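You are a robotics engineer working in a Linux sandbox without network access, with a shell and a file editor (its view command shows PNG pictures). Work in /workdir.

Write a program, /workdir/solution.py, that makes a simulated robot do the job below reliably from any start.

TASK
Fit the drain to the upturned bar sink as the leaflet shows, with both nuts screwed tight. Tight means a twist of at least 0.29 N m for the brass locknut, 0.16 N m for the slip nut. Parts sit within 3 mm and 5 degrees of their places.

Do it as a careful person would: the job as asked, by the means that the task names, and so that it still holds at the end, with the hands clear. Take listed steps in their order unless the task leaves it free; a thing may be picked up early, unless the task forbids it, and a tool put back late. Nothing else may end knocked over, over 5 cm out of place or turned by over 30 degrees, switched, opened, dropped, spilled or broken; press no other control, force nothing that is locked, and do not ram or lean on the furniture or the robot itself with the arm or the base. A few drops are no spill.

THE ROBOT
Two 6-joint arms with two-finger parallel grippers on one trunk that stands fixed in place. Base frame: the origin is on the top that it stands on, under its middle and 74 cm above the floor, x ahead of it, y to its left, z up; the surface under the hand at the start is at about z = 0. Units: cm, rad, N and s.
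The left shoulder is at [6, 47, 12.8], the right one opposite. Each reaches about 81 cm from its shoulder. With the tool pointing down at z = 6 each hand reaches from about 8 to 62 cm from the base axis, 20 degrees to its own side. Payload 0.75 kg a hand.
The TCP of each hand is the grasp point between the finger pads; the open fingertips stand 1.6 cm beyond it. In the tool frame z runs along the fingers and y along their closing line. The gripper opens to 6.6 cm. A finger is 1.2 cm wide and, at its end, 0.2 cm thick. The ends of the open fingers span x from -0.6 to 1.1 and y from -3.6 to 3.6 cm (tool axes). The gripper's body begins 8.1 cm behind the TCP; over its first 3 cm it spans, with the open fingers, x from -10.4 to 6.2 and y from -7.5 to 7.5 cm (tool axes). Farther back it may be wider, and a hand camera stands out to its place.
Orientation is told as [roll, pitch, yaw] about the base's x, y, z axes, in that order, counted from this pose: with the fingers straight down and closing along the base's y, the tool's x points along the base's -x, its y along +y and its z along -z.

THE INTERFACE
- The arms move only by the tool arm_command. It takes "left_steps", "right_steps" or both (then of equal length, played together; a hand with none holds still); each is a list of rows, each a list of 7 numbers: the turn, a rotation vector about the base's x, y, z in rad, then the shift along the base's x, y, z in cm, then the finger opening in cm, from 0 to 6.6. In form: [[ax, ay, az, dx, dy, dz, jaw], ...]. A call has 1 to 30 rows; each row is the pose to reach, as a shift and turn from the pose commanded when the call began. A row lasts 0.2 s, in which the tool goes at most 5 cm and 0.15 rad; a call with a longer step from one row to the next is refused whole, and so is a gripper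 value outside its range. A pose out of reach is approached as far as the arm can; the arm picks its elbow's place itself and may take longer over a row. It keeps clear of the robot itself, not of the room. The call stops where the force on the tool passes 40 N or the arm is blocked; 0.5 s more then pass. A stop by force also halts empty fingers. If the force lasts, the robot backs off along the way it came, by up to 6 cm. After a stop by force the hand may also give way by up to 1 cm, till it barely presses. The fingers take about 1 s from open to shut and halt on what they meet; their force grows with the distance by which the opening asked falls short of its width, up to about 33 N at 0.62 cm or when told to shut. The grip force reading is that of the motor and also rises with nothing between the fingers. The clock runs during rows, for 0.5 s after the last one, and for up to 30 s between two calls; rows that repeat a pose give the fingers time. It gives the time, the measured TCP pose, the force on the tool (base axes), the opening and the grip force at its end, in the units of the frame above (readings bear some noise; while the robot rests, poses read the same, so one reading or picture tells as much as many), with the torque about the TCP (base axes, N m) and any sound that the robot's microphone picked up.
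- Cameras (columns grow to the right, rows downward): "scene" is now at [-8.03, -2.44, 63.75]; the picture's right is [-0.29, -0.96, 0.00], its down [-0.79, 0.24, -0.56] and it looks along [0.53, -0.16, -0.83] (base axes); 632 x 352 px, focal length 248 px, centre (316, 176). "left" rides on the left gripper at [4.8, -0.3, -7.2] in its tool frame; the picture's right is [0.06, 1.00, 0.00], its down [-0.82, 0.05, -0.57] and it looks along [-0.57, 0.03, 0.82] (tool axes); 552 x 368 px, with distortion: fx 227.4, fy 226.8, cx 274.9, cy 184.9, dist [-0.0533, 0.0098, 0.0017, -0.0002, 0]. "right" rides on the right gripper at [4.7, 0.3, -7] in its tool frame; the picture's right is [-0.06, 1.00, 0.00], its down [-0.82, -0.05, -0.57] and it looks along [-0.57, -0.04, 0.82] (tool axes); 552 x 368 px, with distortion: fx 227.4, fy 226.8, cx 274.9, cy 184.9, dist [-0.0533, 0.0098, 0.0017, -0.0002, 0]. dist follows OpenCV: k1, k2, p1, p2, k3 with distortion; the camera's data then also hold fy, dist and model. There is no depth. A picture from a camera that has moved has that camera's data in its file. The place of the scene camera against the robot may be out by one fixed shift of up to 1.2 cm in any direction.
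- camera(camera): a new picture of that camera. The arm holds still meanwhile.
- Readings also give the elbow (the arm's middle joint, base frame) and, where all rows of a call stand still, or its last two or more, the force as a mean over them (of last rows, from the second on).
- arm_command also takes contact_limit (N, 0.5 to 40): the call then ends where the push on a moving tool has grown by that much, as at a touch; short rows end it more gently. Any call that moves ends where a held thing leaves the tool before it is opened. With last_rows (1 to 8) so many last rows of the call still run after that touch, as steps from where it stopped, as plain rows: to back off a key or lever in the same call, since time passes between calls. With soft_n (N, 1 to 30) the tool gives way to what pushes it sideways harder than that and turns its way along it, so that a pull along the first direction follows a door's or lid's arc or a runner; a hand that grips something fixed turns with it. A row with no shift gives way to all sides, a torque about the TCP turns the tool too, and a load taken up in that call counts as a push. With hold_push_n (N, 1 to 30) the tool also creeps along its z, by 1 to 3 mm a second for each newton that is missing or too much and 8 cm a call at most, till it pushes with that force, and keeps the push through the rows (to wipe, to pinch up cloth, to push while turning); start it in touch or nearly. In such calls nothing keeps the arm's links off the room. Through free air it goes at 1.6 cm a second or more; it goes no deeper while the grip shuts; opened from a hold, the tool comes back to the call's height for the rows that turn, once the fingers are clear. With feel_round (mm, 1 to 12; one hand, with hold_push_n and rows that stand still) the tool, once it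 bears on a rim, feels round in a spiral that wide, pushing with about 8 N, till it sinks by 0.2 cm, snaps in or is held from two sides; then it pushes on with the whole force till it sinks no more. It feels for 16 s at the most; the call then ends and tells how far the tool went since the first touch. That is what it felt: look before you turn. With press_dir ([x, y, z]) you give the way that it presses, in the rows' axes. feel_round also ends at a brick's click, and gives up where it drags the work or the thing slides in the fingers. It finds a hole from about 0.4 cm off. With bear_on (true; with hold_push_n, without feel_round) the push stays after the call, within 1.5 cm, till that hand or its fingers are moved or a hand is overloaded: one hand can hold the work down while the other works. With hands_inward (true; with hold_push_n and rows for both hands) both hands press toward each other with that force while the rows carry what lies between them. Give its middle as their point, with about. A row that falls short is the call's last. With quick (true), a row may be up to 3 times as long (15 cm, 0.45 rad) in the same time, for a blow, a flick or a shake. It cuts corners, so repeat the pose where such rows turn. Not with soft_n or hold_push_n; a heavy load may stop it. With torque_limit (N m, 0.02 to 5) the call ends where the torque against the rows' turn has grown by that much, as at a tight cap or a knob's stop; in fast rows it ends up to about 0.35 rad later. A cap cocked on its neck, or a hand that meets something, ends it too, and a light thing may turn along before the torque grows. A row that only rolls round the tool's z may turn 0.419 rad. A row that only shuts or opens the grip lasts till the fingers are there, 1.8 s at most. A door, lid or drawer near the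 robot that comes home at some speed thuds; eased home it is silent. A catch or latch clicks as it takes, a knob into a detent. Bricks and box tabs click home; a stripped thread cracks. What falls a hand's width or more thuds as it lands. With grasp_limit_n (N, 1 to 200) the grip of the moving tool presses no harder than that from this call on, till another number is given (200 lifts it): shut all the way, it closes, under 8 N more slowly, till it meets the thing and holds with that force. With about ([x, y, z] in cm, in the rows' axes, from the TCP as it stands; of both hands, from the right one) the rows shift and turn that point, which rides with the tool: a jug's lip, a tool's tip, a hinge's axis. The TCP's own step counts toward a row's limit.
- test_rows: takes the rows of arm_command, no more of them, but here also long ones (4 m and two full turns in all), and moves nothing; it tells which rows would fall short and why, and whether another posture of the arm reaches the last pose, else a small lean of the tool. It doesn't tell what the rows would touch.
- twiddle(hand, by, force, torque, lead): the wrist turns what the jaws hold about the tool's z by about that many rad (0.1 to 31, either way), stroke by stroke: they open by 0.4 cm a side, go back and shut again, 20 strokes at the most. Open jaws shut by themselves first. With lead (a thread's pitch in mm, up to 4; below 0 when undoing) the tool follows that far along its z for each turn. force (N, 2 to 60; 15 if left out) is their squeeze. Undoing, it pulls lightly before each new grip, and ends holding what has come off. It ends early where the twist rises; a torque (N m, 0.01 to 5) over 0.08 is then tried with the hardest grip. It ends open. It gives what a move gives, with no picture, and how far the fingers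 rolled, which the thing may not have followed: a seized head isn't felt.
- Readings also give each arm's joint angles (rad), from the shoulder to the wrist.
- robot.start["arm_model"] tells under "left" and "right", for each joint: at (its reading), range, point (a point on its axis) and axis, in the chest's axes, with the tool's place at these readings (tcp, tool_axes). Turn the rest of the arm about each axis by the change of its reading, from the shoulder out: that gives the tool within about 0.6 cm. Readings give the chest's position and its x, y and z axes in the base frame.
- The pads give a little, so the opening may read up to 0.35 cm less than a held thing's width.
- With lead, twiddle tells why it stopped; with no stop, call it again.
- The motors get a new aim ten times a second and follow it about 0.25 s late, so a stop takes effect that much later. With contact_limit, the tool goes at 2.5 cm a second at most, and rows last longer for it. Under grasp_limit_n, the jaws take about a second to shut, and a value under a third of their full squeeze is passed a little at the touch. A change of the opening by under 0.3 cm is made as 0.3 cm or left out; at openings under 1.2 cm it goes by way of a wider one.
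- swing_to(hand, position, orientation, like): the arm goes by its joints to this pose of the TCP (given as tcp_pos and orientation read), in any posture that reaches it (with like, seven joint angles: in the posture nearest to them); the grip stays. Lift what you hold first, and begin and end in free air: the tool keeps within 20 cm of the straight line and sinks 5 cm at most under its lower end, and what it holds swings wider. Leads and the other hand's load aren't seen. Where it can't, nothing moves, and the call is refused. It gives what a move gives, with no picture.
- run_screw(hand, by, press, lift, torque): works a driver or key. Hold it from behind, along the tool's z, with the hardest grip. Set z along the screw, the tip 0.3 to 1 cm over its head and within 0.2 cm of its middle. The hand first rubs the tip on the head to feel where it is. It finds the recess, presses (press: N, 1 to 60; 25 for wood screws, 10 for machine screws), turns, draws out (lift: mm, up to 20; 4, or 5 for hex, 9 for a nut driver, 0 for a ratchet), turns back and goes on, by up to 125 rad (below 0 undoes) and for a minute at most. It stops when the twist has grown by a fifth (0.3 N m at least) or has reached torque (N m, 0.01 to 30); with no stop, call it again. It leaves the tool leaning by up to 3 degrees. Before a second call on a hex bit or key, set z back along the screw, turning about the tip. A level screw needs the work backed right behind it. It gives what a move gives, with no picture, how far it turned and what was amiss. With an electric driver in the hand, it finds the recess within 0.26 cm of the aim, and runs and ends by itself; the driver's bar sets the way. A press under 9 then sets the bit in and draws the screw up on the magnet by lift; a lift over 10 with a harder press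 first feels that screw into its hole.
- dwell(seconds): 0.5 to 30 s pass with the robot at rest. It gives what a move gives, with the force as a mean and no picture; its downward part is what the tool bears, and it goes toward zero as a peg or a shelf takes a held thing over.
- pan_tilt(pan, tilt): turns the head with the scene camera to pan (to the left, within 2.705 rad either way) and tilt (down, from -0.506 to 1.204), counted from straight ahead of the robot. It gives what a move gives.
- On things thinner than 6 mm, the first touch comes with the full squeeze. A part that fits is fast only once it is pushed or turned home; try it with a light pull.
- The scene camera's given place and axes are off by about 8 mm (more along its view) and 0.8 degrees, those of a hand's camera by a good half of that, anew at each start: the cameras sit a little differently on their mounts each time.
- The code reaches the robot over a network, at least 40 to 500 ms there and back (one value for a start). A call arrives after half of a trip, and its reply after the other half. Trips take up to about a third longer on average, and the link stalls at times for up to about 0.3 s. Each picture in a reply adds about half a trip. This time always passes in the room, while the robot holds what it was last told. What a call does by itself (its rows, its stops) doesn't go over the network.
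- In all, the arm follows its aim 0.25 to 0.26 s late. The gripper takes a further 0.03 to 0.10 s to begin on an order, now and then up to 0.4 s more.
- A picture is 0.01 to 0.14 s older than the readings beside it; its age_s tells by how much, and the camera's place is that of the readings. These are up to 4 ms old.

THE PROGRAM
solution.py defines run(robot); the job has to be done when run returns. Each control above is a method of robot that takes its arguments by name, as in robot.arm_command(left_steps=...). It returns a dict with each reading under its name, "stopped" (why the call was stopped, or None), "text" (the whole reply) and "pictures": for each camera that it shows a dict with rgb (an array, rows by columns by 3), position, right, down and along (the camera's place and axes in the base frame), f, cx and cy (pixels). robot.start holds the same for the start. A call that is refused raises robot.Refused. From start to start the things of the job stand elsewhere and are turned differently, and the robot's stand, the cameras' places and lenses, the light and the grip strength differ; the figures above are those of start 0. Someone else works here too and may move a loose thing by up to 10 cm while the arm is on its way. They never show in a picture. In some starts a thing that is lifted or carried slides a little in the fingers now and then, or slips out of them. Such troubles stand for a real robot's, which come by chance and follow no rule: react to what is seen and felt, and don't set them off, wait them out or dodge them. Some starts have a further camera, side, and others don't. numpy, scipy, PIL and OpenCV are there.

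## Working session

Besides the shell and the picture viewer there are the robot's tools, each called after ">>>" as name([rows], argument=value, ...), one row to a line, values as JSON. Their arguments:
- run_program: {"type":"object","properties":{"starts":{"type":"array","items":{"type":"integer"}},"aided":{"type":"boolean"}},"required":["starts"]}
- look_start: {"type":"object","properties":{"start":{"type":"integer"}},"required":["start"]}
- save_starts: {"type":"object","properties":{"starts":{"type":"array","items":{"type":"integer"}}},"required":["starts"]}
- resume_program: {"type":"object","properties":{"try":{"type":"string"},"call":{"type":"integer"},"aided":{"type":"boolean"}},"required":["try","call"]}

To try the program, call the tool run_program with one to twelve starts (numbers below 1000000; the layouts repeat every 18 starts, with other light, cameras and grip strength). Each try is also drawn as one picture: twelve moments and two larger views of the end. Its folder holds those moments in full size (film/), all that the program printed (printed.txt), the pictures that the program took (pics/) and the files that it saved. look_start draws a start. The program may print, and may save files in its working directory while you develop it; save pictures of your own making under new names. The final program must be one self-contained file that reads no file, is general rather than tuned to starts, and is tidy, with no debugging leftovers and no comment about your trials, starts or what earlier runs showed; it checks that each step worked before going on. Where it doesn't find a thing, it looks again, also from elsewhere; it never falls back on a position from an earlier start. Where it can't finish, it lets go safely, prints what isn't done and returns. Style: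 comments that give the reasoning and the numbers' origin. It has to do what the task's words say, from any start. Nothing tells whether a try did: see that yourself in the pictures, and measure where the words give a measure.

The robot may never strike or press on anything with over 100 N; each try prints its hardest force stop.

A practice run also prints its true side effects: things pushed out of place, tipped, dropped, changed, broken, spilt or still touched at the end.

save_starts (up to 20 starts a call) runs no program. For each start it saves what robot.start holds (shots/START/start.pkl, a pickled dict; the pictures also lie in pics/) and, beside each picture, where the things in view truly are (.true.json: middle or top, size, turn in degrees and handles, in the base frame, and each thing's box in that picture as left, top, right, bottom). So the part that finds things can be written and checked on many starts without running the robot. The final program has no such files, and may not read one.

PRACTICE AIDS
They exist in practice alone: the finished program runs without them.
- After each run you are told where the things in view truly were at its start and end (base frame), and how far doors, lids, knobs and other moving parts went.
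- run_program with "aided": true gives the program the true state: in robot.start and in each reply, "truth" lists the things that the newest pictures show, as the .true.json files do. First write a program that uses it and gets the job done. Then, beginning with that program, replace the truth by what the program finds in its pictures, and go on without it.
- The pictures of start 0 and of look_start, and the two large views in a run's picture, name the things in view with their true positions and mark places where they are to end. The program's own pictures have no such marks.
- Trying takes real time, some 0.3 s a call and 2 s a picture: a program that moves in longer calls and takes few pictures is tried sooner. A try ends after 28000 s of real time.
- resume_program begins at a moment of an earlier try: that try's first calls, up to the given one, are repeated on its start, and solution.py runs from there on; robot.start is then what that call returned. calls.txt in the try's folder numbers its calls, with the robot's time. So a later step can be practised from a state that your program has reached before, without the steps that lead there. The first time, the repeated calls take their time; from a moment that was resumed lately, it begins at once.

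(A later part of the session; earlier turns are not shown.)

```bash
cd /workdir && wc -l src/*.py dev/*.py | tail -80 && cat src/a_arm.py
```

```text
   321 src/a_arm.py
   491 src/b_see.py
   158 src/c_world.py
   247 src/d_room.py
   303 src/e_cell.py
   396 src/f_job.py
    19 src/g_run.py
    40 dev/ba.py
    86 dev/ba2.py
    31 dev/base0.py
     9 dev/e1.py
    46 dev/e2.py
    51 dev/e3.py
    31 dev/e4.py
    38 dev/e5.py
    33 dev/e6.py
    29 dev/e7.py
     8 dev/ed.py
    20 dev/geo.py
    67 dev/hooks.py
   122 dev/lathe.py
    13 dev/ld.py
    14 dev/mont.py
    45 dev/off.py
     4 dev/r1.py
     6 dev/r2.py
    23 dev/r3.py
    19 dev/r4.py
    47 dev/r5.py
    43 dev/sfm.py
    30 dev/t1.py
    11 dev/t10.py
    13 dev/t11.py
    23 dev/t12.py
    15 dev/t13.py
    16 dev/t14.py
    13 dev/t15.py
    34 dev/t16.py
    22 dev/t17.py
    43 dev/t18.py
    11 dev/t19.py
    26 dev/t2.py
    19 dev/t20.py
     7 dev/t21.py
    11 dev/t22.py
    28 dev/t23.py
    12 dev/t24.py
    24 dev/t25.py
    13 dev/t26.py
    33 dev/t27.py
    24 dev/t28.py
    10 dev/t29.py
    70 dev/t3.py
    21 dev/t30.py
    15 dev/t31.py
    17 dev/t32.py
    24 dev/t33.py
     6 dev/t34.py
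    33 dev/t35.py
    13 dev/t36.py
    18 dev/t37.py
    14 dev/t38.py
    10 dev/t39.py
    43 dev/t4.py
    17 dev/t5.py
    11 dev/t6.py
    37 dev/t7.py
    38 dev/t8.py
    48 dev/t9.py
  3633 total
"""Fit the drain to the upturned bar sink, in the order that the leaflet shows.

The arms' readings are degrees and centimetres off, and the fits leave about a
millimetre.  So every picture of the hand cameras serves two ends: it finds the
parts, which are all bodies of revolution of known outline, and it calibrates
the arm that took it.  Units: cm, rad, N.  Poses are 4 x 4 matrices.
"""
from collections import Counter
from functools import partial

import cv2
import numpy as np
from scipy.linalg import block_diag
from scipy.spatial.transform import Rotation

X, Y, Z = np.eye(3)


class Trouble(Exception):
    """A step that cannot be finished; the text says why."""


class Mishap(Trouble):
    """A step that went wrong in a way that another go may put right."""


# --------------------------------------------------------------------- poses

def spin(vector):
    return cv2.Rodrigues(np.asarray(vector, float))[0]


def spin_of(matrix):
    return Rotation.from_matrix(matrix).as_rotvec()


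def pose(turn=np.eye(3), place=(0, 0, 0)):
    result = np.eye(4)
    result[:3, :3], result[:3, 3] = turn, place
    return result


def moved(start, shift):
    return pose(start[:3, :3], start[:3, 3] + shift)


def inverse(frame):
    return pose(frame[:3, :3].T, -frame[:3, :3].T @ frame[:3, 3])


def carry(frame, points):
    return np.asarray(points) @ frame[:3, :3].T + frame[:3, 3]


def between(first, last, share):
    turn = spin(share * spin_of(last[:3, :3] @ first[:3, :3].T))
    return pose(turn @ first[:3, :3], first[:3, 3] + share * (last[:3, 3] - first[:3, 3]))


def length(vector):
    return np.linalg.norm(vector, axis=-1)


def tilt(frame):
    return np.arccos(np.clip(frame[2, 2], -1, 1))


def tipped(azimuth, angle):
    return spin(Z * azimuth) @ spin(Y * angle)


def heading(azimuth, lean=0.0):
    """Tool axes with the fingers down, leaning towards the azimuth about their closing line."""
    return tipped(azimuth, np.pi - lean)


# ----------------------------------------------------------------------- arm

OPEN = 6.6
# Links and joint ranges as robot.start["arm_model"] has them, with the arm straight up.
LINKS = np.array([[0, 0, 0], [5.95, 0, 30], [0, 0, 30], [0, 0, 0], [0, 0, 0], [0, 0, 19.98]])
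JOINT_AXES = np.array([Z, Y, Y, Z, Y, Z])
LOWEST = np.array([-3.05, -1.81, 0.22, -3.05, -1.83, -3.05])
HIGHEST = np.array([3.05, 1.22, 3.10, 3.05, 2.19, 3.05])
# A joint comes to rest anywhere within this band of its aim (dry friction, rad) ...
FRICTION = np.array([7, 14, 13, 3, 6, 7]) * 1e-3
# ... and the band's middle hangs below the aim by this much per cm of the weight's lever.
SAG = np.array([0, 0.33, 0.33, 0.5, 0.5, 0]) * 1e-3
# A joint's miss below this shifts the tool by about half a millimetre, and is let be.
NEAR_ENOUGH = np.array([1, 1.5, 2, 3, 3, 3]) * 1e-3
# What is unknown about an arm, with its likely size.
OFFSET, FLEX, STAND, TIP, CAM_TURN, CAM_SHIFT = (
    slice(0, 6), slice(6, 12), slice(12, 15), slice(15, 18), slice(18, 21), slice(21, 24))
DOUBT = np.r_[0.02, 0.03, 0.03, 0.05, 0.05, 0.05,  1e-7, 1e-4, 1e-4, 3e-4, 3e-4, 1e-7,
              [0.7] * 3, 0.005, 0.005, 1e-6, [0.007] * 3, [0.45] * 3]


class Arm:
    """One arm: its calibration, and moves that are given as true poses of the TCP."""

    def __init__(self, robot, side):
        self.robot, self.side = robot, side
        self.shoulder = np.array([6, 47 if side == "left" else -47, 12.8])
        self.error = np.zeros(len(DOUBT))
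        self.jaw = OPEN
        self.drag = np.array([-FRICTION, FRICTION])
        self.table_tone = (0.25, 0.25, 4.6)
        self.reply = robot.start
        self.told_mounts = [inverse(self.read_pose()) @ told_pose(robot.start["pictures"][side])]
        self.aim, self.sure = self.aim_for(self.angles), False

    def chain(self, angles):
        """The tool's pose at these angles, and each joint's place and axis."""
        turn, place, places, axes = np.eye(3), self.shoulder, [], []
        for angle, axis, link in zip(angles, JOINT_AXES, LINKS):
            places.append(place)
            axes.append(turn @ axis)
            turn = turn @ spin(axis * angle)
            place = place + turn @ link
        return pose(turn, place), np.array(places), np.array(axes)

    def unchain(self, tool):
        """The angles for a pose, elbow up; beyond reach the arm comes out straight."""
        wrist = carry(tool, -LINKS[5]) - self.shoulder
        upper, fore = length(LINKS[1]), length(LINKS[2])
        crank = np.arctan2(LINKS[1, 0], LINKS[1, 2])
        bend = np.arccos(np.clip((wrist @ wrist - upper**2 - fore**2) / (2 * upper * fore), -1, 1))
        swing = np.arctan2(wrist[1], wrist[0])
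        lift = np.arctan2(length(wrist[:2]), wrist[2]) - crank - np.arctan2(
            fore * np.sin(bend), upper + fore * np.cos(bend))
        rest = (spin(Z * swing) @ spin(Y * (lift + bend + crank))).T @ tool[:3, :3]
        return np.array([swing, lift, bend + crank, np.arctan2(rest[1, 2], rest[0, 2]),
                         np.arccos(np.clip(rest[2, 2], -1, 1)), np.arctan2(rest[2, 1], -rest[2, 0])])

    def levers(self, angles):
        """The weight's lever about each joint: the hand, and half as much at the elbow."""
        tool, places, axes = self.chain(angles)
        result = (np.cross(Z, carry(tool, -14 * Z) - places) * axes).sum(1)
        result[1] += 0.5 * np.cross(Z, places[2] - places[1]) @ axes[1]
        return result

    def stand(self):
        return pose(spin(self.error[TIP]), self.shoulder + self.error[STAND]) @ pose(place=-self.shoulder)

    def true_angles(self, angles):
        return angles + self.error[OFFSET] + self.error[FLEX] * self.levers(angles)

    def tool_at(self, angles):
        return self.stand() @ self.chain(self.true_angles(angles))[0]

    def angles_for(self, tool):
        """What the joints read when the tool truly has this pose."""
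        angles = self.unchain(inverse(self.stand()) @ tool) - self.error[OFFSET]
        return angles - self.error[FLEX] * self.levers(angles)

    def ease(self, tool):
        """How freely the arm moves at a pose: the elbow's bend (rad), or less near a joint's end.

        A straight wrist, or one over the shoulder, counts as an end too: joints whirl there.
        So does an upper arm that leans out sideways past the arm's own foot: a wall may be there.
        """
        true = self.unchain(inverse(self.stand()) @ tool)
        angles = true - self.error[OFFSET]
        wrist = length((carry(tool, -LINKS[5]) - self.shoulder)[:2])
        outward = LINKS[1, 2] * np.sin(true[1]) * np.sin(true[0]) * np.sign(self.shoulder[1])
        return min(min(true[2], angles[2]) - LOWEST[2], 2.5 * (HIGHEST - angles).min(), 1.5 * (angles[4] - 0.1),
                   2.5 * np.delete(angles - LOWEST, 2).min(), wrist / 10 - 0.7, 1 - outward / 10)

    @property
    def mount(self):
        return remount(self.told_mounts[0], np.r_[self.error[CAM_TURN], self.error[CAM_SHIFT]])

    def reading(self, name):
        return np.array(self.reply[f"{self.side}_{name}"], float)

    def read_pose(self):
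        turn = Rotation.from_euler("xyz", self.reading("orientation")).as_matrix()
        return pose(turn @ heading(0), self.reading("tcp_pos"))

    @property
    def angles(self):
        return self.unchain(self.read_pose())

    @property
    def tool(self):
        return self.tool_at(self.angles)

    def aim_for(self, angles):
        return self.chain(angles - SAG * self.levers(angles))[0]

    def find_aim(self):
        """Rows count from the commanded pose, which no reading gives, and which a stop shifts.

        In free air, come to it from both sides: friction's misses cancel in the mean.
        """
        middle, swing, rests = self.aimed, 3 * FRICTION * [1, 1, -1, 1, 1, 1], []
        for sense in (1, -1):
            if not self.play([middle + sense * share * swing for share in (0.5, 1, 1, 0.6, 0.25, 0)]):
                return
            rests.append(self.angles)
        note("aim", self.side, (np.mean(rests, 0) - middle) * 1e3, (rests[0] - rests[1]) * 500, self.drag.mean(0) * 1e3)
        self.aim, self.sure = self.aim_for(np.mean(rests, 0)), True
        self.drag -= self.drag.mean(0)

    def rows(self, path):
        return [[*map(float, spin_of(aim[:3, :3] @ self.aim[:3, :3].T)),
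                 *map(float, aim[:3, 3] - self.aim[:3, 3]), float(self.jaw)]
                for aim in map(self.aim_for, path)]

    def command(self, rows, **options):
        self.reply = self.robot.arm_command(**{self.side + "_steps": rows}, **options)
        if self.reply["stopped"] or "out of reach" in self.reply["text"]:
            # The robot then takes the pose that it has reached for its command.
            self.aim, self.sure = self.read_pose(), False
            return False
        return True

    def play(self, path, finer=True):
        """Run through joint angles, one set a row.  Tells whether the arm got through."""
        for first in range(0, len(path), 30):
            part = path[first:first + 30]
            try:
                if not self.command(self.rows(part)):
                    return False
            except self.robot.Refused:
                if not finer:
                    raise
                rest = [self.aimed, *path[first:]]
                return self.play([a + (b - a) * k / 3 for a, b in zip(rest, rest[1:]) for k in (1, 2, 3)], False)
            self.aim = self.aim_for(part[-1])
        return True

    @property
    def aimed(self):
        """The angles round which the arm rests under its present aim."""
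        angles = self.unchain(self.aim)
        return angles + SAG * self.levers(angles + SAG * self.levers(angles))

    def line(self, first, last):
        """Joint angles on the way from pose to pose, finely spaced.

        Where the arm swings, the wrist goes in an arc round the shoulder, since a straight line
        past it would throw the elbow out; it rolls the way round that its range allows.
        """
        change = self.angles_for(last) - self.angles_for(first)
        yaw, shares = change[0] - change[5], np.linspace(0, 1, 25)
        unrolled = pose(spin(-Z * yaw) @ last[:3, :3], last[:3, 3])
        tools = [between(first, unrolled, share) for share in shares]
        tools = [pose(spin(Z * yaw * share) @ tool[:3, :3], tool[:3, 3]) for tool, share in zip(tools, shares)]
        if abs(yaw) + abs(change[0]) > 0.3:
            wrists = [(carry(tool, -LINKS[5]) - self.shoulder) * [1, 1, 0] for tool in tools]
            growth = length(wrists[-1]) / length(wrists[0]) - 1
            swing = np.arctan2(*wrists[-1][1::-1]) - np.arctan2(*wrists[0][1::-1])
            tools = [moved(tool, spin(Z * swing * share) @ wrists[0] * (1 + growth * share) - wrist)
                     for tool, wrist, share in zip(tools, wrists, shares)]
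        return [self.angles_for(tool) for tool in tools]

    def go(self, *stops, stride=3.5):
        """Go through poses in free air, in rows that start and end gently and keep a row's limits."""
        stops = (self.tool_at(self.aimed),) + stops
        path = []
        for first, last in zip(stops, stops[1:]):
            fine = np.array(self.line(first, last))
            tools = [self.chain(angles)[0] for angles in fine]
            rows = np.cumsum([0] + [max(length(b[:3, 3] - a[:3, 3]) / stride, 1e-4,
                                        length(spin_of(b[:3, :3] @ a[:3, :3].T)) / 0.125) for a, b in zip(tools, tools[1:])])
            speed = np.r_[0.35, 0.7, np.ones(max(int(rows[-1]) - 1, 0)), 0.7, 0.35] if rows[-1] > 0.5 else [1]
            if rows[-1] > 0.01:
                marks = rows[-1] * np.cumsum(speed) / np.sum(speed)
                path += list(np.transpose([np.interp(marks, rows, joint) for joint in fine.T]))
        return self.play(path)

    def nudge(self, tool, stride=0.6):
        """Go straight to a pose close by, with each joint's aim ahead by what its friction swallows."""
        now, first = self.angles, self.tool
        way = self.angles_for(tool) - now
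        lag, sense, forward = self.aimed - now, np.sign(way), (way > 0).astype(int)
        drag = sense * self.drag[forward, range(6)]
        # A joint that is still behind keeps its lead, so it is pushed harder with each go, within a bound.
        lead = sense * np.clip(sense * lag, drag - 0.15 * FRICTION, drag + 1.5 * FRICTION)
        count = 1 + int(np.ceil(max(length(tool[:3, 3] - first[:3, 3]) / stride, np.abs(way).max() / 0.1)))
        moving = np.abs(way) > NEAR_ENOUGH
        through = self.play([np.where(moving, self.angles_for(between(first, tool, share)) + lead, now + lag)
                             for share in np.arange(1, count + 1) / count])
        slid = moving & (sense * (self.angles - now) > np.maximum(3e-3, 0.6 * np.abs(way)))
        if through:
            met = sense * np.clip(sense * (self.aimed - self.angles), -0.5 * FRICTION, 2.5 * FRICTION)
            self.drag[forward, range(6)] += 0.5 * slid * (met - sense * drag)
        return through

    def settle(self, tool, sideways=0.07, upward=0.15, goes=6):
        """Nudge until the TCP is at a pose within these cm.  Gives what it still misses by."""
        for _ in range(goes):
            miss = self.tool[:3, 3] - tool[:3, 3]
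            turn = length(spin_of(self.tool[:3, :3] @ tool[:3, :3].T))
            if length(miss[:2]) < sideways and abs(miss[2]) < upward and turn < 0.015 or not self.nudge(tool):
                break
        return self.tool[:3, 3] - tool[:3, 3]

    def centred(self, tool):
        """The angles to aim at so that friction leaves the arm nearest to a pose, whichever way it comes."""
        return self.angles_for(tool) + self.drag.mean(0)

    def set_jaw(self, opening, force=200):
        """Open or shut the fingers where the hand stands."""
        self.jaw = opening
        self.command([[0] * 6 + [float(opening)]] * 2, grasp_limit_n=force)


def squared_up(frame):
    left, _, right = np.linalg.svd(frame[:3, :3])
    return pose(left @ right, frame[:3, 3])


def told_pose(picture):
    """Where the robot believes the camera of a picture to be."""
    return squared_up(pose(np.c_[picture["right"], picture["down"], picture["along"]], picture["position"]))


def remount(mount, change):
    return pose(spin(change[:3]) @ mount[:3, :3], mount[:3, 3] + change[3:])
```

```bash
cd /workdir && cat src/b_see.py
```

```text
# -------------------------------------------------------------------- shapes

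class Shape:
    """A body of revolution: its outline as (radius, height), counter-clockwise.

    rims and walls name the corners and the sides (by their first corner) that
    show as edges; rest is the height of what it lies on when laid out; stands are
    the tilts at which it can lie on the bare table, as far as they look different.
    """
    CELL = 0.02

    def __init__(self, name, outline, rims, walls=(), colour=None, rest=0.0, stands=(0,)):
        self.name, self.rims, self.walls, self.colour = name, rims, walls, colour
        self.rest, self.stands, self.outline = rest, stands, np.array(outline, float)
        self.hull = np.vstack([revolve(corner, np.arange(16) * np.pi / 8) for corner in self.outline])
        self.radius, self.top = self.outline.max(0)
        self.floor = self.outline[:, 1].min() - 0.1
        self.middle = Z * np.mean(self.outline[list(rims), 1])
        cells = np.round((self.outline - [0, self.floor]) / self.CELL).astype(np.int32)
        section = np.zeros(cells.max(0)[::-1] + 6, np.uint8)
        cv2.fillPoly(section, [cells], 1)
        self.section = cv2.erode(section, np.ones((3, 3), np.uint8)) > 0
        self.sides = np.roll(self.outline, -1, 0) - self.outline
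        self.least_quality = 0.62 if colour else 0.45
        self.two_ended = np.pi in stands
        # From this far the camera has all of it between the fingers.
        self.close_up = 22 if self.radius > 5 else 15

    def stances(self, azimuths):
        """The poses in which the shape can lie on the table, with its middle over the origin."""
        turns = [tipped(azimuth, angle) for angle in self.stands for azimuth in (azimuths if angle % np.pi else [0])]
        return [pose(turn, -turn @ self.middle * [1, 1, 0] - Z * (self.hull @ turn[2]).min()) for turn in turns]

    def reverse(self, frame):
        """The pose that fills the same room, end for end."""
        return frame @ pose(spin(Y * np.pi), Z * self.top)

    def shows(self, points, eye):
        """Which points (in the shape's own axes) the body leaves open to the eye."""
        ways = (eye - points) / length(eye - points)[:, None]
        # Only rays through the ball round the body are followed, from where they may enter it.
        centre, ball = Z * (self.top + self.floor) / 2, np.hypot(self.radius, (self.top - self.floor) / 2)
        nearest = ((centre - points) * ways).sum(1)
        near = (length(points + nearest[:, None] * ways - centre) < ball) & (nearest > -ball)
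        steps = np.r_[np.arange(0.05, 1, 0.05), np.arange(1, 2 * ball, max(0.12, ball / 50))]
        steps = np.minimum(np.maximum(nearest - ball, 0)[near, None] + steps, length(eye - points)[near, None])
        probes = points[near, None] + steps[..., None] * ways[near, None]
        rows = np.clip((probes[..., 2] - self.floor) / self.CELL + 0.5, 0, self.section.shape[0] - 1)
        columns = np.minimum(length(probes[..., :2]) / self.CELL + 0.5, self.section.shape[1] - 1)
        shown = np.ones(len(points), bool)
        shown[near] = ~self.section[rows.astype(int), columns.astype(int)].any(1)
        return shown

    def edges(self, eye, focal, spacing=3.0):
        """Points on the edges that the eye sees, about spacing pixels apart, and their tangents."""
        pixel = length(eye - self.middle) / focal
        points, tangents = [], []
        for k in self.rims:
            count = int(np.clip(2 * np.pi * self.outline[k, 0] / (spacing * pixel), 14, 110))
            around = np.arange(count) * 2 * np.pi / count
            rim, tangent = revolve(self.outline[k], around), revolve((1, 0), around + np.pi / 2)
            across = np.cross(eye - rim, tangent)
            faces = [revolve(self.sides[j], around) for j in (k - 1, k)]
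            widths = np.array([(face * across).sum(1) / length(across) for face in faces])
            # A crease next to a face under 3 pixels wide melts into the edge beyond that face.
            clear = (widths[0] * widths[1] < 0) | (np.abs(widths).min(0) > 3 * pixel)
            points.append(rim[clear])
            tangents.append(tangent[clear])
        for k in self.walls:
            corner, side = self.outline[k], self.sides[k]
            cosine = (corner[0] + side[0] * (eye[2] - corner[1]) / side[1]) / max(length(eye[:2]), 1e-6)
            if abs(cosine) < 1:
                count = int(np.clip(length(side) * length(eye[:2]) / length(eye) / (spacing * pixel), 1, 30))
                along = corner + side * ((np.arange(count) + 0.5) / count)[:, None]
                for sign in (-1, 1):
                    around = np.full(count, np.arctan2(eye[1], eye[0]) + sign * np.arccos(cosine))
                    points.append(revolve(along.T, around))
                    tangents.append(revolve(side / length(side), around))
        points, tangents = np.vstack(points), np.vstack(tangents)
        shown = self.shows(points, eye)
        return points[shown], tangents[shown]

    def patches(self, eye):
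        """Points on the faces that the eye sees, and just beside the body.  Inner walls lie in shade, and are left out."""
        around = np.arange(12) * np.pi / 6
        faces = np.vstack([revolve(corner + side * share, around) for corner, side in zip(self.outline, self.sides)
                           if length(side) > 0.3 and side[1] > -0.3
                           for share in ((0.5,) if length(side) < 3 else (0.2, 0.5, 0.8))])
        beside = [revolve((radius, 0), around) for radius in (self.radius + 0.7, self.outline[:, 0].min() - 0.7)]
        if self.top > 2 * self.radius:
            flanks = np.arctan2(eye[1], eye[0]) + np.array([-1, 1]) * np.pi / 2
            beside += [revolve((self.radius + 0.7, height), flanks) for height in np.arange(1, self.top)]
        beside = np.vstack(beside)
        return faces[self.shows(faces, eye)], beside[self.shows(beside, eye)]


def revolve(point, around):
    radius, height = point
    return np.stack([radius * np.cos(around), radius * np.sin(around), height + 0 * around], 1)


# Outlines measured from close pictures.  The strainer's heights count from its top.
GASKET = Shape("rubber gasket", [(4.4, 0), (5.6, 0), (5.6, 0.4), (4.4, 0.4)], range(4), colour="black", rest=1.6)
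RING = Shape("friction ring", [(4.4, 0), (5.6, 0), (5.6, 0.2), (4.4, 0.2)], range(4), colour="red", rest=1.6)
CUP = Shape("pressure cup", [(4.5, 0), (5.5, 0), (5.5, 0.27), (4.75, 0.27), (4.75, 2.07), (2.85, 3.9), (2.85, 5.2),
                             (2.45, 5.2), (2.45, 3.87), (4.5, 1.8)], (1, 2, 4, 5, 6, 7, 8), (3, 4, 5), "steel",
            stands=(0, 2.13, np.pi))
LOCKNUT = Shape("locknut", [(2.5, 0), (2.95, 0), (2.95, 1.1), (2.5, 1.1)], range(4), (1,), "brass", stands=(0, 1.57))
WASHER = Shape("sealing washer", [(1.18, 0), (1.45, 0), (1.55, 0.7), (2.05, 0.7), (2.05, 0.95), (1.55, 0.95),
                                  (1.42, 1.65), (1.18, 1.65)], (0, 3, 4, 6, 7), colour="blue", stands=(0, 0.8))
TAILPIECE = Shape("tailpiece", [(1.6, 0), (2.05, 0), (2.05, 0.2), (1.9, 0.2), (1.89, 7.78), (1.75, 8), (1.58, 8)],
                  (0, 1, 4, 6), (3,), "white", stands=(0, 1.59, np.pi))
SLIP_NUT = Shape("slip nut", [(2.2, 0), (2.6, 0), (2.51, 1.6), (1.96, 1.6), (1.96, 1.3), (2.2, 1.3)], range(4),
                 colour="white", stands=(0, 1.57, np.pi))
STRAINER = Shape("strainer", [(0, -8.8), (4.25, -8.8), (4.23, -6.94), (4.16, -6.55), (2.32, -4.88), (2.35, -1.87),
                              (2.1, -1.57), (2.09, -0.17), (2.01, 0), (1.66, 0), (1.65, -1.77), (0, -1.77)],
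                 (2, 3, 4, 8, 9), (1, 4, 6), rest=19.96)
# The bowl is square; as something that hides other things, a drum of its mean width will do.
BOWL = Shape("sink", [(0, -20), (12, -20), (11, -8.9), (0, -8.9)], (2,))
PARTS = (GASKET, RING, CUP, LOCKNUT, WASHER, TAILPIECE, SLIP_NUT)


# ------------------------------------------------------------------ pictures

# Straight edges of one finger's outline, in tool axes with y counted from the jaw's
# half opening; the side on which the finger lies; how many points to try on each.
FINGER_EDGES = (((0.872, 0.012, 1.616), (0.152, 0.004, 1.610), -1, 6),
                ((-0.048, -0.010, 1.767), (-2.230, 0.590, -4.307), -1, 30),
                ((0.924, 0.277, 1.422), (1.738, 2.011, -2.609), 1, 20),
                ((1.765, 0.797, -5.125), (0.695, 0.762, -5.129), 1, 12),
                ((1.068, 0.585, -4.323), (1.791, 0.618, -5.086), -1, 8))
FINGER_OUTLINE = np.array([(-2.6, 0.68, -5.3), (-1.3, 0.34, -1.8), (0, 0, 1.62), (0.95, 0, 1.62), (0.95, 0.22, 1.62),
                           (1.85, 2.1, -2.8)])


def sample(image, pixels, how=cv2.INTER_LINEAR):
    flat = np.reshape(pixels, (-1, 2)).astype(np.float32)
    values = [cv2.remap(image, flat[None, k:k + 30000], None, how, borderMode=cv2.BORDER_CONSTANT)[0]
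              for k in range(0, len(flat), 30000)]
    return np.concatenate(values or [[]]).reshape(pixels.shape[:-1] + image.shape[2:])


def peak(values, index):
    """How far a parabola through a sampled peak puts it beside its sample."""
    rows = np.arange(len(index))
    before, at, after = values[rows, index - 1], values[rows, index], values[rows, index + 1]
    return np.clip(0.5 * (before - after) / np.minimum(before - 2 * at + after, -1e-6), -0.5, 0.5)


def ramp(values, low, high):
    return np.clip((values - low) / (high - low), 0, 1)


class View:
    """One picture of a hand's camera."""

    def __init__(self, arm, picture):
        self.arm, self.sightings, self.blockers = arm, {}, []
        arm.told_mounts.append(inverse(arm.read_pose()) @ told_pose(picture))
        self.angles = arm.unchain(told_pose(picture) @ inverse(squared_up(np.mean(arm.told_mounts, 0))))
        self.opening = float(arm.reading("opening"))
        self.focal = np.array([picture["f"], picture.get("fy", picture["f"])], np.float32)
        self.centre = np.array([picture["cx"], picture["cy"]], np.float32)
        self.dist = np.array(picture.get("dist", np.zeros(5)), np.float32)
        self.image = cv2.GaussianBlur(picture["rgb"].astype(np.float32), (0, 0), 0.6)

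    @property
    def camera(self):
        return self.arm.tool_at(self.angles) @ self.arm.mount

    def project(self, points):
        """Pixels of points in camera axes; far beside the picture for what the lens cannot see."""
        depth = np.maximum(points[..., 2], 1e-3)
        x, y = points[..., 0] / depth, points[..., 1] / depth
        square = np.minimum(x * x + y * y, 4)
        k1, k2, p1, p2, k3 = self.dist
        bulge = 1 + square * (k1 + square * (k2 + square * k3))
        warp = np.stack([2 * p1 * x * y + p2 * (square + 2 * x * x), p1 * (square + 2 * y * y) + 2 * p2 * x * y], -1)
        flat = np.stack([x, y], -1) * bulge[..., None] + warp * (square < 4)[..., None]
        return np.clip(flat * self.focal + self.centre, -5000, 5000)

    def normals(self, points, tangents):
        along = self.project(points + 0.02 * tangents) - self.project(points)
        return along[..., ::-1] * [1, -1] / (length(along)[..., None] + 1e-9)

    def prepare(self):
        """Blank out the fingers, and work out the edges' direction at every pixel."""
        height, width = self.image.shape[:2]
        free = np.ones((height, width), np.uint8)
        for sign in (-1, 1):
            outline = (FINGER_OUTLINE + Y * self.opening / 2) * [1, sign, 1]
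            pixels = self.project(carry(inverse(self.arm.mount), outline))
            border = self.centre[0] + sign * 2 * width
            corners = [(border, pixels[-1, 1]), (border, 2 * height), (pixels[0, 0], 2 * height)]
            cv2.fillPoly(free, [np.round(np.vstack([pixels, corners])).astype(np.int32)], 0)
        self.free = cv2.erode(free, np.ones((9, 9), np.uint8), borderValue=0).astype(np.float32)
        across, down = (cv2.Sobel(self.image, cv2.CV_32F, *way) / 8 for way in ((1, 0), (0, 1)))
        xx, yy, xy = ((a * b).mean(2) for a, b in ((across, across), (down, down), (across, down)))
        # Twice the gradient's angle, so that dark on light and light on dark count alike;
        # its length fades under some 3 grey levels a pixel, which is the grain's size.
        self.grain = np.dstack([xx - yy, 2 * xy]) / (xx + yy + 9)[..., None] * self.free[..., None]
        self.colours = self.judge_colours()

    def forget(self):
        """Keep the sightings, and free the memory of the picture."""
        self.image = self.free = self.grain = self.colours = None

    def edge_score(self, pixels, normals):
        """For each row of pixels: how well edges with these normals run there, from 0 to about 1."""
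        doubled = np.stack([normals[..., 0]**2 - normals[..., 1]**2, 2 * normals[..., 0] * normals[..., 1]], -1)
        seen = sample(self.free, pixels).sum(-1)
        return (sample(self.grain, pixels) * doubled).sum((-1, -2)) / np.maximum(seen, 0.55 * pixels.shape[-2])

    def in_sight(self, points, but=None):
        """Which points (camera axes) neither the fingers nor the known things hide."""
        shown = sample(self.free, self.project(points)) > 0.99
        for shape, frame in self.blockers:
            if shape is not but:
                own = inverse(frame)
                shown[shown] = shape.shows(carry(own, points[shown]), own[:3, 3])
        return shown

    def template(self, shape, guess, spacing=3.0):
        """The edge points and tangents of a shape that should show (camera axes), and their share of all."""
        points, tangents = shape.edges(inverse(guess)[:3, 3], self.focal[0], spacing)
        shown = self.in_sight(carry(guess, points), shape)
        return carry(guess, points[shown]), tangents[shown] @ guess[:3, :3].T, shown.mean()

    def best_shift(self, shape, guess, shifts):
        """The shift (camera axes) that lays a shape's outline best on the edges.  Gives the pose and its score."""
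        points, tangents, _ = self.template(shape, guess, 4.5)
        if len(points) < 8:
            return guess, 0.0
        normals = self.normals(points, tangents)
        scores = np.concatenate([self.edge_score(self.project((points + some[:, None]).astype(np.float32)), normals)
                                 for some in np.array_split(shifts, 1 + len(shifts) // 400)])
        return moved(guess, shifts[scores.argmax()]), scores.max()

    def slide(self, shape, guess, sideways, deep):
        """The best place for a shape within so many cm across and along the line of sight."""
        middle = carry(guess, shape.middle)
        sight = middle / length(middle)
        right = np.cross(Y, sight) / length(np.cross(Y, sight))
        # Steps that shift the outline by 1.5 pixels, sideways or by its change of size.
        step = 1.5 * length(middle) / self.focal[0]
        across, along = steps_within(sideways, step), steps_within(deep, step * length(middle) / shape.radius)
        return self.best_shift(shape, guess, lattice(across, across, along) @ [right, np.cross(sight, right), sight])

    def find_edges(self, pixels, normals, reach):
        """Along each normal, the nearest strong edge: its distance and strength (0: none)."""
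        steps = np.arange(-reach - 1.5, reach + 1.6, 0.5)
        beside = normals[:, ::-1] * [1, -1]
        lines = pixels[:, None] + steps[:, None] * normals[:, None]
        profile = np.mean([sample(self.image, lines + side * beside[:, None], cv2.INTER_CUBIC)
                           for side in (-1.2, 0, 1.2)], 0)
        slope = length(profile[:, 2:] - profile[:, :-2]) / np.sqrt(3)
        inner = slope[:, 1:-1]
        merit = ((inner >= slope[:, :-2]) & (inner > slope[:, 2:]) & (inner > 1.8)) * np.sqrt(inner) \
            * np.exp(-(steps[2:-2] / reach)**2)
        best = merit.argmax(1) + 1
        return steps[best + 1] + 0.5 * peak(slope, best), slope[np.arange(len(best)), best] * (merit.max(1) > 0)

    def fit(self, shape, guess, tilt_doubt=0.04, shift_doubt=2 * np.eye(3)):
        """Draw a shape's outline onto the picture's edges.  Gives a Sighting, or None.

        The doubts tell how far the guess may be off: about the shape's x and y, and along three directions.
        """
        found = guess
        prior = np.linalg.inv(block_diag(shift_doubt @ shift_doubt.T, np.eye(2) * np.square(tilt_doubt)))
        for reach in (3.5, 2.5, 2, 1.5):
            points, tangents, share = self.template(shape, found)
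            if len(points) < 16 or share < 0.15:
                return None
            own, pixels, normals = carry(inverse(found), points), self.project(points), self.normals(points, tangents)
            distance, strength = self.find_edges(pixels, normals, reach)
            aims = (pixels * normals).sum(1) + distance

            def misses(frame):
                return (self.project(carry(frame, own)) * normals).sum(1) - aims
            for _ in range(3):
                miss = misses(found)
                slopes = np.stack([misses(nudged(found, shape, step)) - miss for step in 1e-4 * np.eye(5)], 1) / 1e-4
                # Neighbouring points share their errors, so each counts as if 0.8 pixels off.
                weights = np.minimum(strength / 10, 1) / (1 + (3 * miss / reach)**2) / 0.8**2
                firmness = slopes.T @ (slopes * weights[:, None]) + prior
                pull = slopes.T @ (weights * miss) + prior @ difference(guess, found, shape)
                found = nudged(found, shape, -np.linalg.solve(firmness, pull))
        quality = np.mean((np.abs(miss) < 0.8) & (strength > 0))
        return Sighting(shape, found, np.linalg.inv(firmness), quality, share, self.focal[0])

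    def find(self, shape, guess, reach, tilt_doubt=0.04):
        """A shape within so many cm of a guess, if its outline is there, and its colour too where that is faint."""
        if reach > length(carry(guess, shape.middle)) / self.focal[0]:
            guess = self.slide(shape, guess, reach, reach)[0]
        sighting = self.fit(shape, guess, tilt_doubt)
        if sighting is None or sighting.quality < shape.least_quality:
            return None
        if shape.colour and sighting.quality < 0.85:
            body = carry(sighting.frame, shape.patches(inverse(sighting.frame)[:3, 3])[0])
            body = body[self.in_sight(body, shape)]
            if len(body) and sample(self.colours[shape.colour], self.project(body)).mean() < 0.15:
                return None
        return sighting

    def find_tipped(self, shape, guess, reach, most=0.3):
        """As find, for a shape that may also have tipped by up to so many rad."""
        found = [self.find(shape, guess, reach, 0.12)]
        if not found[0] or found[0].quality < 0.8:
            tips = np.vstack([revolve((size, 0), np.arange(count) * 2 * np.pi / count)
                              for size, count in ((0.13, 6), (0.3, 10), (0.5, 14), (0.7, 18)) if size <= most])
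            slid = [self.slide(shape, nudged(guess, shape, np.r_[0, 0, 0, tip[:2]]), reach, reach) for tip in tips]
            found += [self.find(shape, each, 0, 0.12) for each, _ in sorted(slid, key=lambda each: -each[1])[:4]]
        return max(filter(None, found), key=lambda sighting: sighting.quality, default=None)

    def find_held(self, shape, held, gripped_turn):
        """A part between the jaws, which mostly slides along the pads, and seldom swivels about their closing line."""
        to_camera = inverse(self.arm.mount)
        # Swivels count from the tilt with which it was gripped, so that the fits' errors cannot add up.
        guess = to_camera @ pose(gripped_turn, carry(held, shape.middle) - gripped_turn @ shape.middle)
        shifts = lattice(steps_within(1.2, 0.08), 0, steps_within(1.2, 0.08)) @ to_camera[:3, :3].T

        def fitted(start, tilt_doubt):
            return self.fit(shape, start, tilt_doubt, to_camera[:3, :3] * [0.5, 0.06, 0.5])

        def credit(sighting):
            # Of two outlines that fit about as well, the one that has moved less is the likelier.
            if sighting is None:
                return 0
            step = difference(guess, sighting.frame, shape)
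            return sighting.quality - 0.07 * length(step[:3]) - min(length(step[3:]), 0.15)
        best = max(fitted(guess, 0.008), fitted(to_camera @ held, 0.015), key=credit)
        for swivel in (0, 0.12, -0.12, 0.25, -0.25):
            start = self.best_shift(shape, nudged(guess, shape, np.r_[0, 0, 0, 0, swivel]), shifts)[0]
            best = max(best, fitted(start, 0.025 if swivel else 0.008), key=credit)
            if credit(best) > 0.7:
                break
        if credit(best) < 0.45:
            best = max(best, self.find_tipped(shape, guess, 1.6), key=credit)
        return best if best and best.quality > 0.45 else None

    def judge_colours(self):
        """How much each pixel is like each part's colour, judged against the table's own."""
        logs = np.log(cv2.GaussianBlur(self.image, (0, 0), 0.5) + 8)
        tones = np.dstack([logs[..., 0] - logs[..., 1], logs[..., 1] - logs[..., 2], logs[..., 1]])
        red, yellow, _ = tones.transpose(2, 0, 1)
        brown = (self.free > 0) & (np.abs(red - 0.3) < 0.16) & (np.abs(yellow - 0.25) < 0.2)
        if brown.mean() > 0.15:
            self.arm.table_tone = np.median(tones[brown], 0)
        red, yellow, light = (tones - np.float32(self.arm.table_tone)).transpose(2, 0, 1)
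        plain = ramp(red, -0.1, -0.18) * ramp(red, -0.6, -0.45) * ramp(yellow, 0.15, 0.0)
        # Polished brass turns nearly white where it mirrors a lamp.
        glare = np.maximum(ramp(light, 0.3, 0.5) * ramp(yellow, -0.25, -0.15), ramp(self.image[..., 0], 200, 235))
        brass = np.maximum(ramp(yellow, 0.15, 0.4) * ramp(red, 0.35, 0.2), 0.7 * glare)
        return {"red": ramp(red, 0.12, 0.28), "blue": ramp(red + yellow, -0.75, -1.1), "brass": brass, "steel": plain,
                "white": plain * ramp(light, -0.2, 0.15), "black": ramp(light, -0.15, -0.35) * ramp(red, -0.03, -0.1),
                "table": ramp(light, 0.35, 0.15) * ramp(np.hypot(red, yellow), 0.18, 0.1)}

    def search(self, shape, places, stance):
        """Try a shape in one stance at all these places.  Gives the likeliest Sightings."""
        to_camera = inverse(self.camera)
        eye, middles = self.camera[:3, 3], places + carry(stance, shape.middle)
        places = places[(sample(self.free, self.project(carry(to_camera, middles))) > 0) & (length(middles - eye) < 70)]
        bands = 4 * np.round(np.c_[length((eye - places)[:, :2]), eye[2] - places[:, 2]] / 4)
        turns = Rotation.from_rotvec(np.arctan2(*(eye - places)[:, 1::-1].T)[:, None] * Z).as_matrix()
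        scores = np.zeros(len(places))
        # Should the light falsify its colour, it still stands out from the table; that counts for less.
        masks = np.dstack([self.colours[shape.colour or "steel"], 0.55 * (1 - self.colours["table"])]) * self.free[..., None]
        # Turned to face the camera, the shape looks the same from all places that are equally far from under it.
        for away, below in np.unique(bands, axis=0):
            chosen = np.flatnonzero((bands == (away, below)).all(1))
            own_eye = carry(inverse(stance), [away + 0.1, 0, below])
            axes = (to_camera[:3, :3] @ turns[chosen]).transpose(0, 2, 1)

            def placed(points):
                return carry(stance, points) @ axes + carry(to_camera, places[chosen])[:, None]
            if shape.colour:
                body, beside = (sample(masks, self.project(placed(points))).sum(1) / max(len(points), 1)
                                for points in shape.patches(own_eye))
                scores[chosen] = (body - beside).max(1)
            else:
                points, tangents = shape.edges(own_eye, self.focal[0], 7)
                normals = self.normals(placed(points), tangents @ stance[:3, :3].T @ axes)
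                scores[chosen] = self.edge_score(self.project(placed(points)), normals)
        results = []
        while len(places) and scores.max() > 0.25 and len(results) < 3:
            best = scores.argmax()
            guess = to_camera @ pose(turns[best], places[best]) @ stance
            guess, score = self.slide(shape, guess, 0.7, 0.06 * length(guess[:3, 3]))
            sighting = self.fit(shape, guess, 0.15 if tilt(stance) else 0.04)
            if sighting:
                sighting.merit = score * sighting.quality * scores[best] * min(1, sighting.share / 0.55)
            results.append(sighting)
            scores[length(places - places[best]) < shape.radius] = 0
        return list(filter(None, results))


def steps_within(reach, step):
    count = min(int(np.ceil(reach / step)), 14)
    return np.linspace(-reach, reach, 2 * count + 1)


def lattice(*axes):
    return np.reshape(np.meshgrid(*axes), (len(axes), -1)).T


def nudged(frame, shape, step):
    """A shape's pose, shifted in the outer axes and tilted about its own middle."""
    turn = frame[:3, :3] @ spin([step[3], step[4], 0])
    return pose(turn, carry(frame, shape.middle) + step[:3] - turn @ shape.middle)


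def difference(first, second, shape):
    """The step of nudged() that leads from one pose to another; a turn about the axis is no step."""
    axis = first[:3, :3].T @ second[:3, 2]
    return np.r_[carry(second, shape.middle) - carry(first, shape.middle), -axis[1], axis[0]]


def stray(first, second, shape):
    """How far a shape's points move from one pose to another, at the most."""
    step = difference(first, second, shape)
    return length(step[:3]) + length(step[3:]) * max(shape.radius, shape.top / 2)


class Sighting:
    """A shape's pose in a camera's axes, and the covariance of the steps of nudged()."""

    def __init__(self, shape, frame, spread, quality, share, focal):
        self.shape, self.frame, self.quality, self.share = shape, frame, quality, share
        middle = carry(frame, shape.middle)
        pixel = length(middle) / focal
        # Blur and shine shift a whole outline by some 0.2 pixels, however many points it has.
        bias = 0.2 * pixel / shape.radius
        self.spread = spread + np.diag([(0.2 * pixel)**2] * 3 + [(2 * bias)**2] * 2)
        self.spread[:3, :3] += np.outer(middle, middle) * bias**2
        # Where glare wipes out much of an outline, the rest may have caught on the wrong edges.
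        self.spread *= 1 + (max(0.85 - quality, 0) / 0.12)**2


def measure_mount(views):
    """The camera's true seat on the hand, from where the open fingers show.

    Gives the change from the told mount, and its covariance.
    """
    view = views[0]
    # The fingers are dark and stay put while all else changes, so the mean shows them alone.
    image = np.mean([each.image.max(2) for each in views], 0)
    points, tangents, signs = [], [], []
    for first, last, side, count in FINGER_EDGES:
        for sign in (-1, 1):
            points.append((np.linspace(first, last, count) + Y * OPEN / 2) * [1, sign, 1])
            tangents += [np.subtract(last, first) * [1, sign, 1] / length(np.subtract(last, first))] * count
            signs += [side * sign] * count
    points, tangents, signs = np.vstack(points), np.array(tangents), np.array(signs)
    told = view.arm.told_mounts[0]

    def pixels_at(change):
        return view.project(carry(inverse(remount(told, change)), points))

    def normals_at(change):
        mount = remount(told, change)
        return signs[:, None] * view.normals(carry(inverse(mount), points), tangents @ mount[:3, :3])
    logs = np.log(image + 20)
    change = np.zeros(6)
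    for reach, blur in ((1.4, 4.0), (0.25, 1.5)):
        soft = cv2.GaussianBlur(logs, (0, 0), blur)
        slope = np.dstack([cv2.Sobel(soft, cv2.CV_32F, 1, 0), cv2.Sobel(soft, cv2.CV_32F, 0, 1)]) * blur
        axis = np.linspace(-reach, reach, 21)
        shifts = change[3:] + lattice(axis, axis, axis)
        pixels = view.project((points - told[:3, 3] - shifts[:, None]) @ told[:3, :3])
        change[3:] = shifts[np.tanh((sample(slope, pixels) * normals_at(change)).sum(2)).sum(1).argmax()]
    prior = np.diag(np.r_[DOUBT[CAM_TURN], DOUBT[CAM_SHIFT]]**-2)
    for reach in (6, 5, 4, 3, 2, 2):
        pixels, normals = pixels_at(change), normals_at(change)
        steps = np.arange(-reach - 1.5, reach + 1.6, 0.5)
        profile = sample(image, pixels[:, None] + steps[:, None] * normals[:, None], cv2.INTER_CUBIC)
        slope = profile[:, 2:] - profile[:, :-2]
        best = slope[:, 1:-1].argmax(1) + 1
        aims = (pixels * normals).sum(1) + steps[best + 1] + 0.5 * peak(slope, best)
        usable = (slope.max(1) > 3) & (np.abs(pixels - view.centre) < view.centre - 12).all(1)
        for _ in range(3):
            miss = (pixels_at(change) * normals).sum(1) - aims
            slopes = np.stack([(pixels_at(change + step) * normals).sum(1) - aims - miss
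                               for step in 1e-5 * np.eye(6)], 1) / 1e-5
            weights = usable / (1 + (4 * miss / reach)**2)
            firmness = slopes.T @ (slopes * weights[:, None]) + prior
            change -= np.linalg.solve(firmness, slopes.T @ (weights * miss) + prior @ change)
    if np.sum(usable & (np.abs(miss) < 1)) < 50:
        raise Trouble(f"the {view.arm.side} camera does not show the fingers")
    return change, np.linalg.inv(firmness) + np.diag([0.001] * 3 + [0.04, 0.02, 0.03])**2
```

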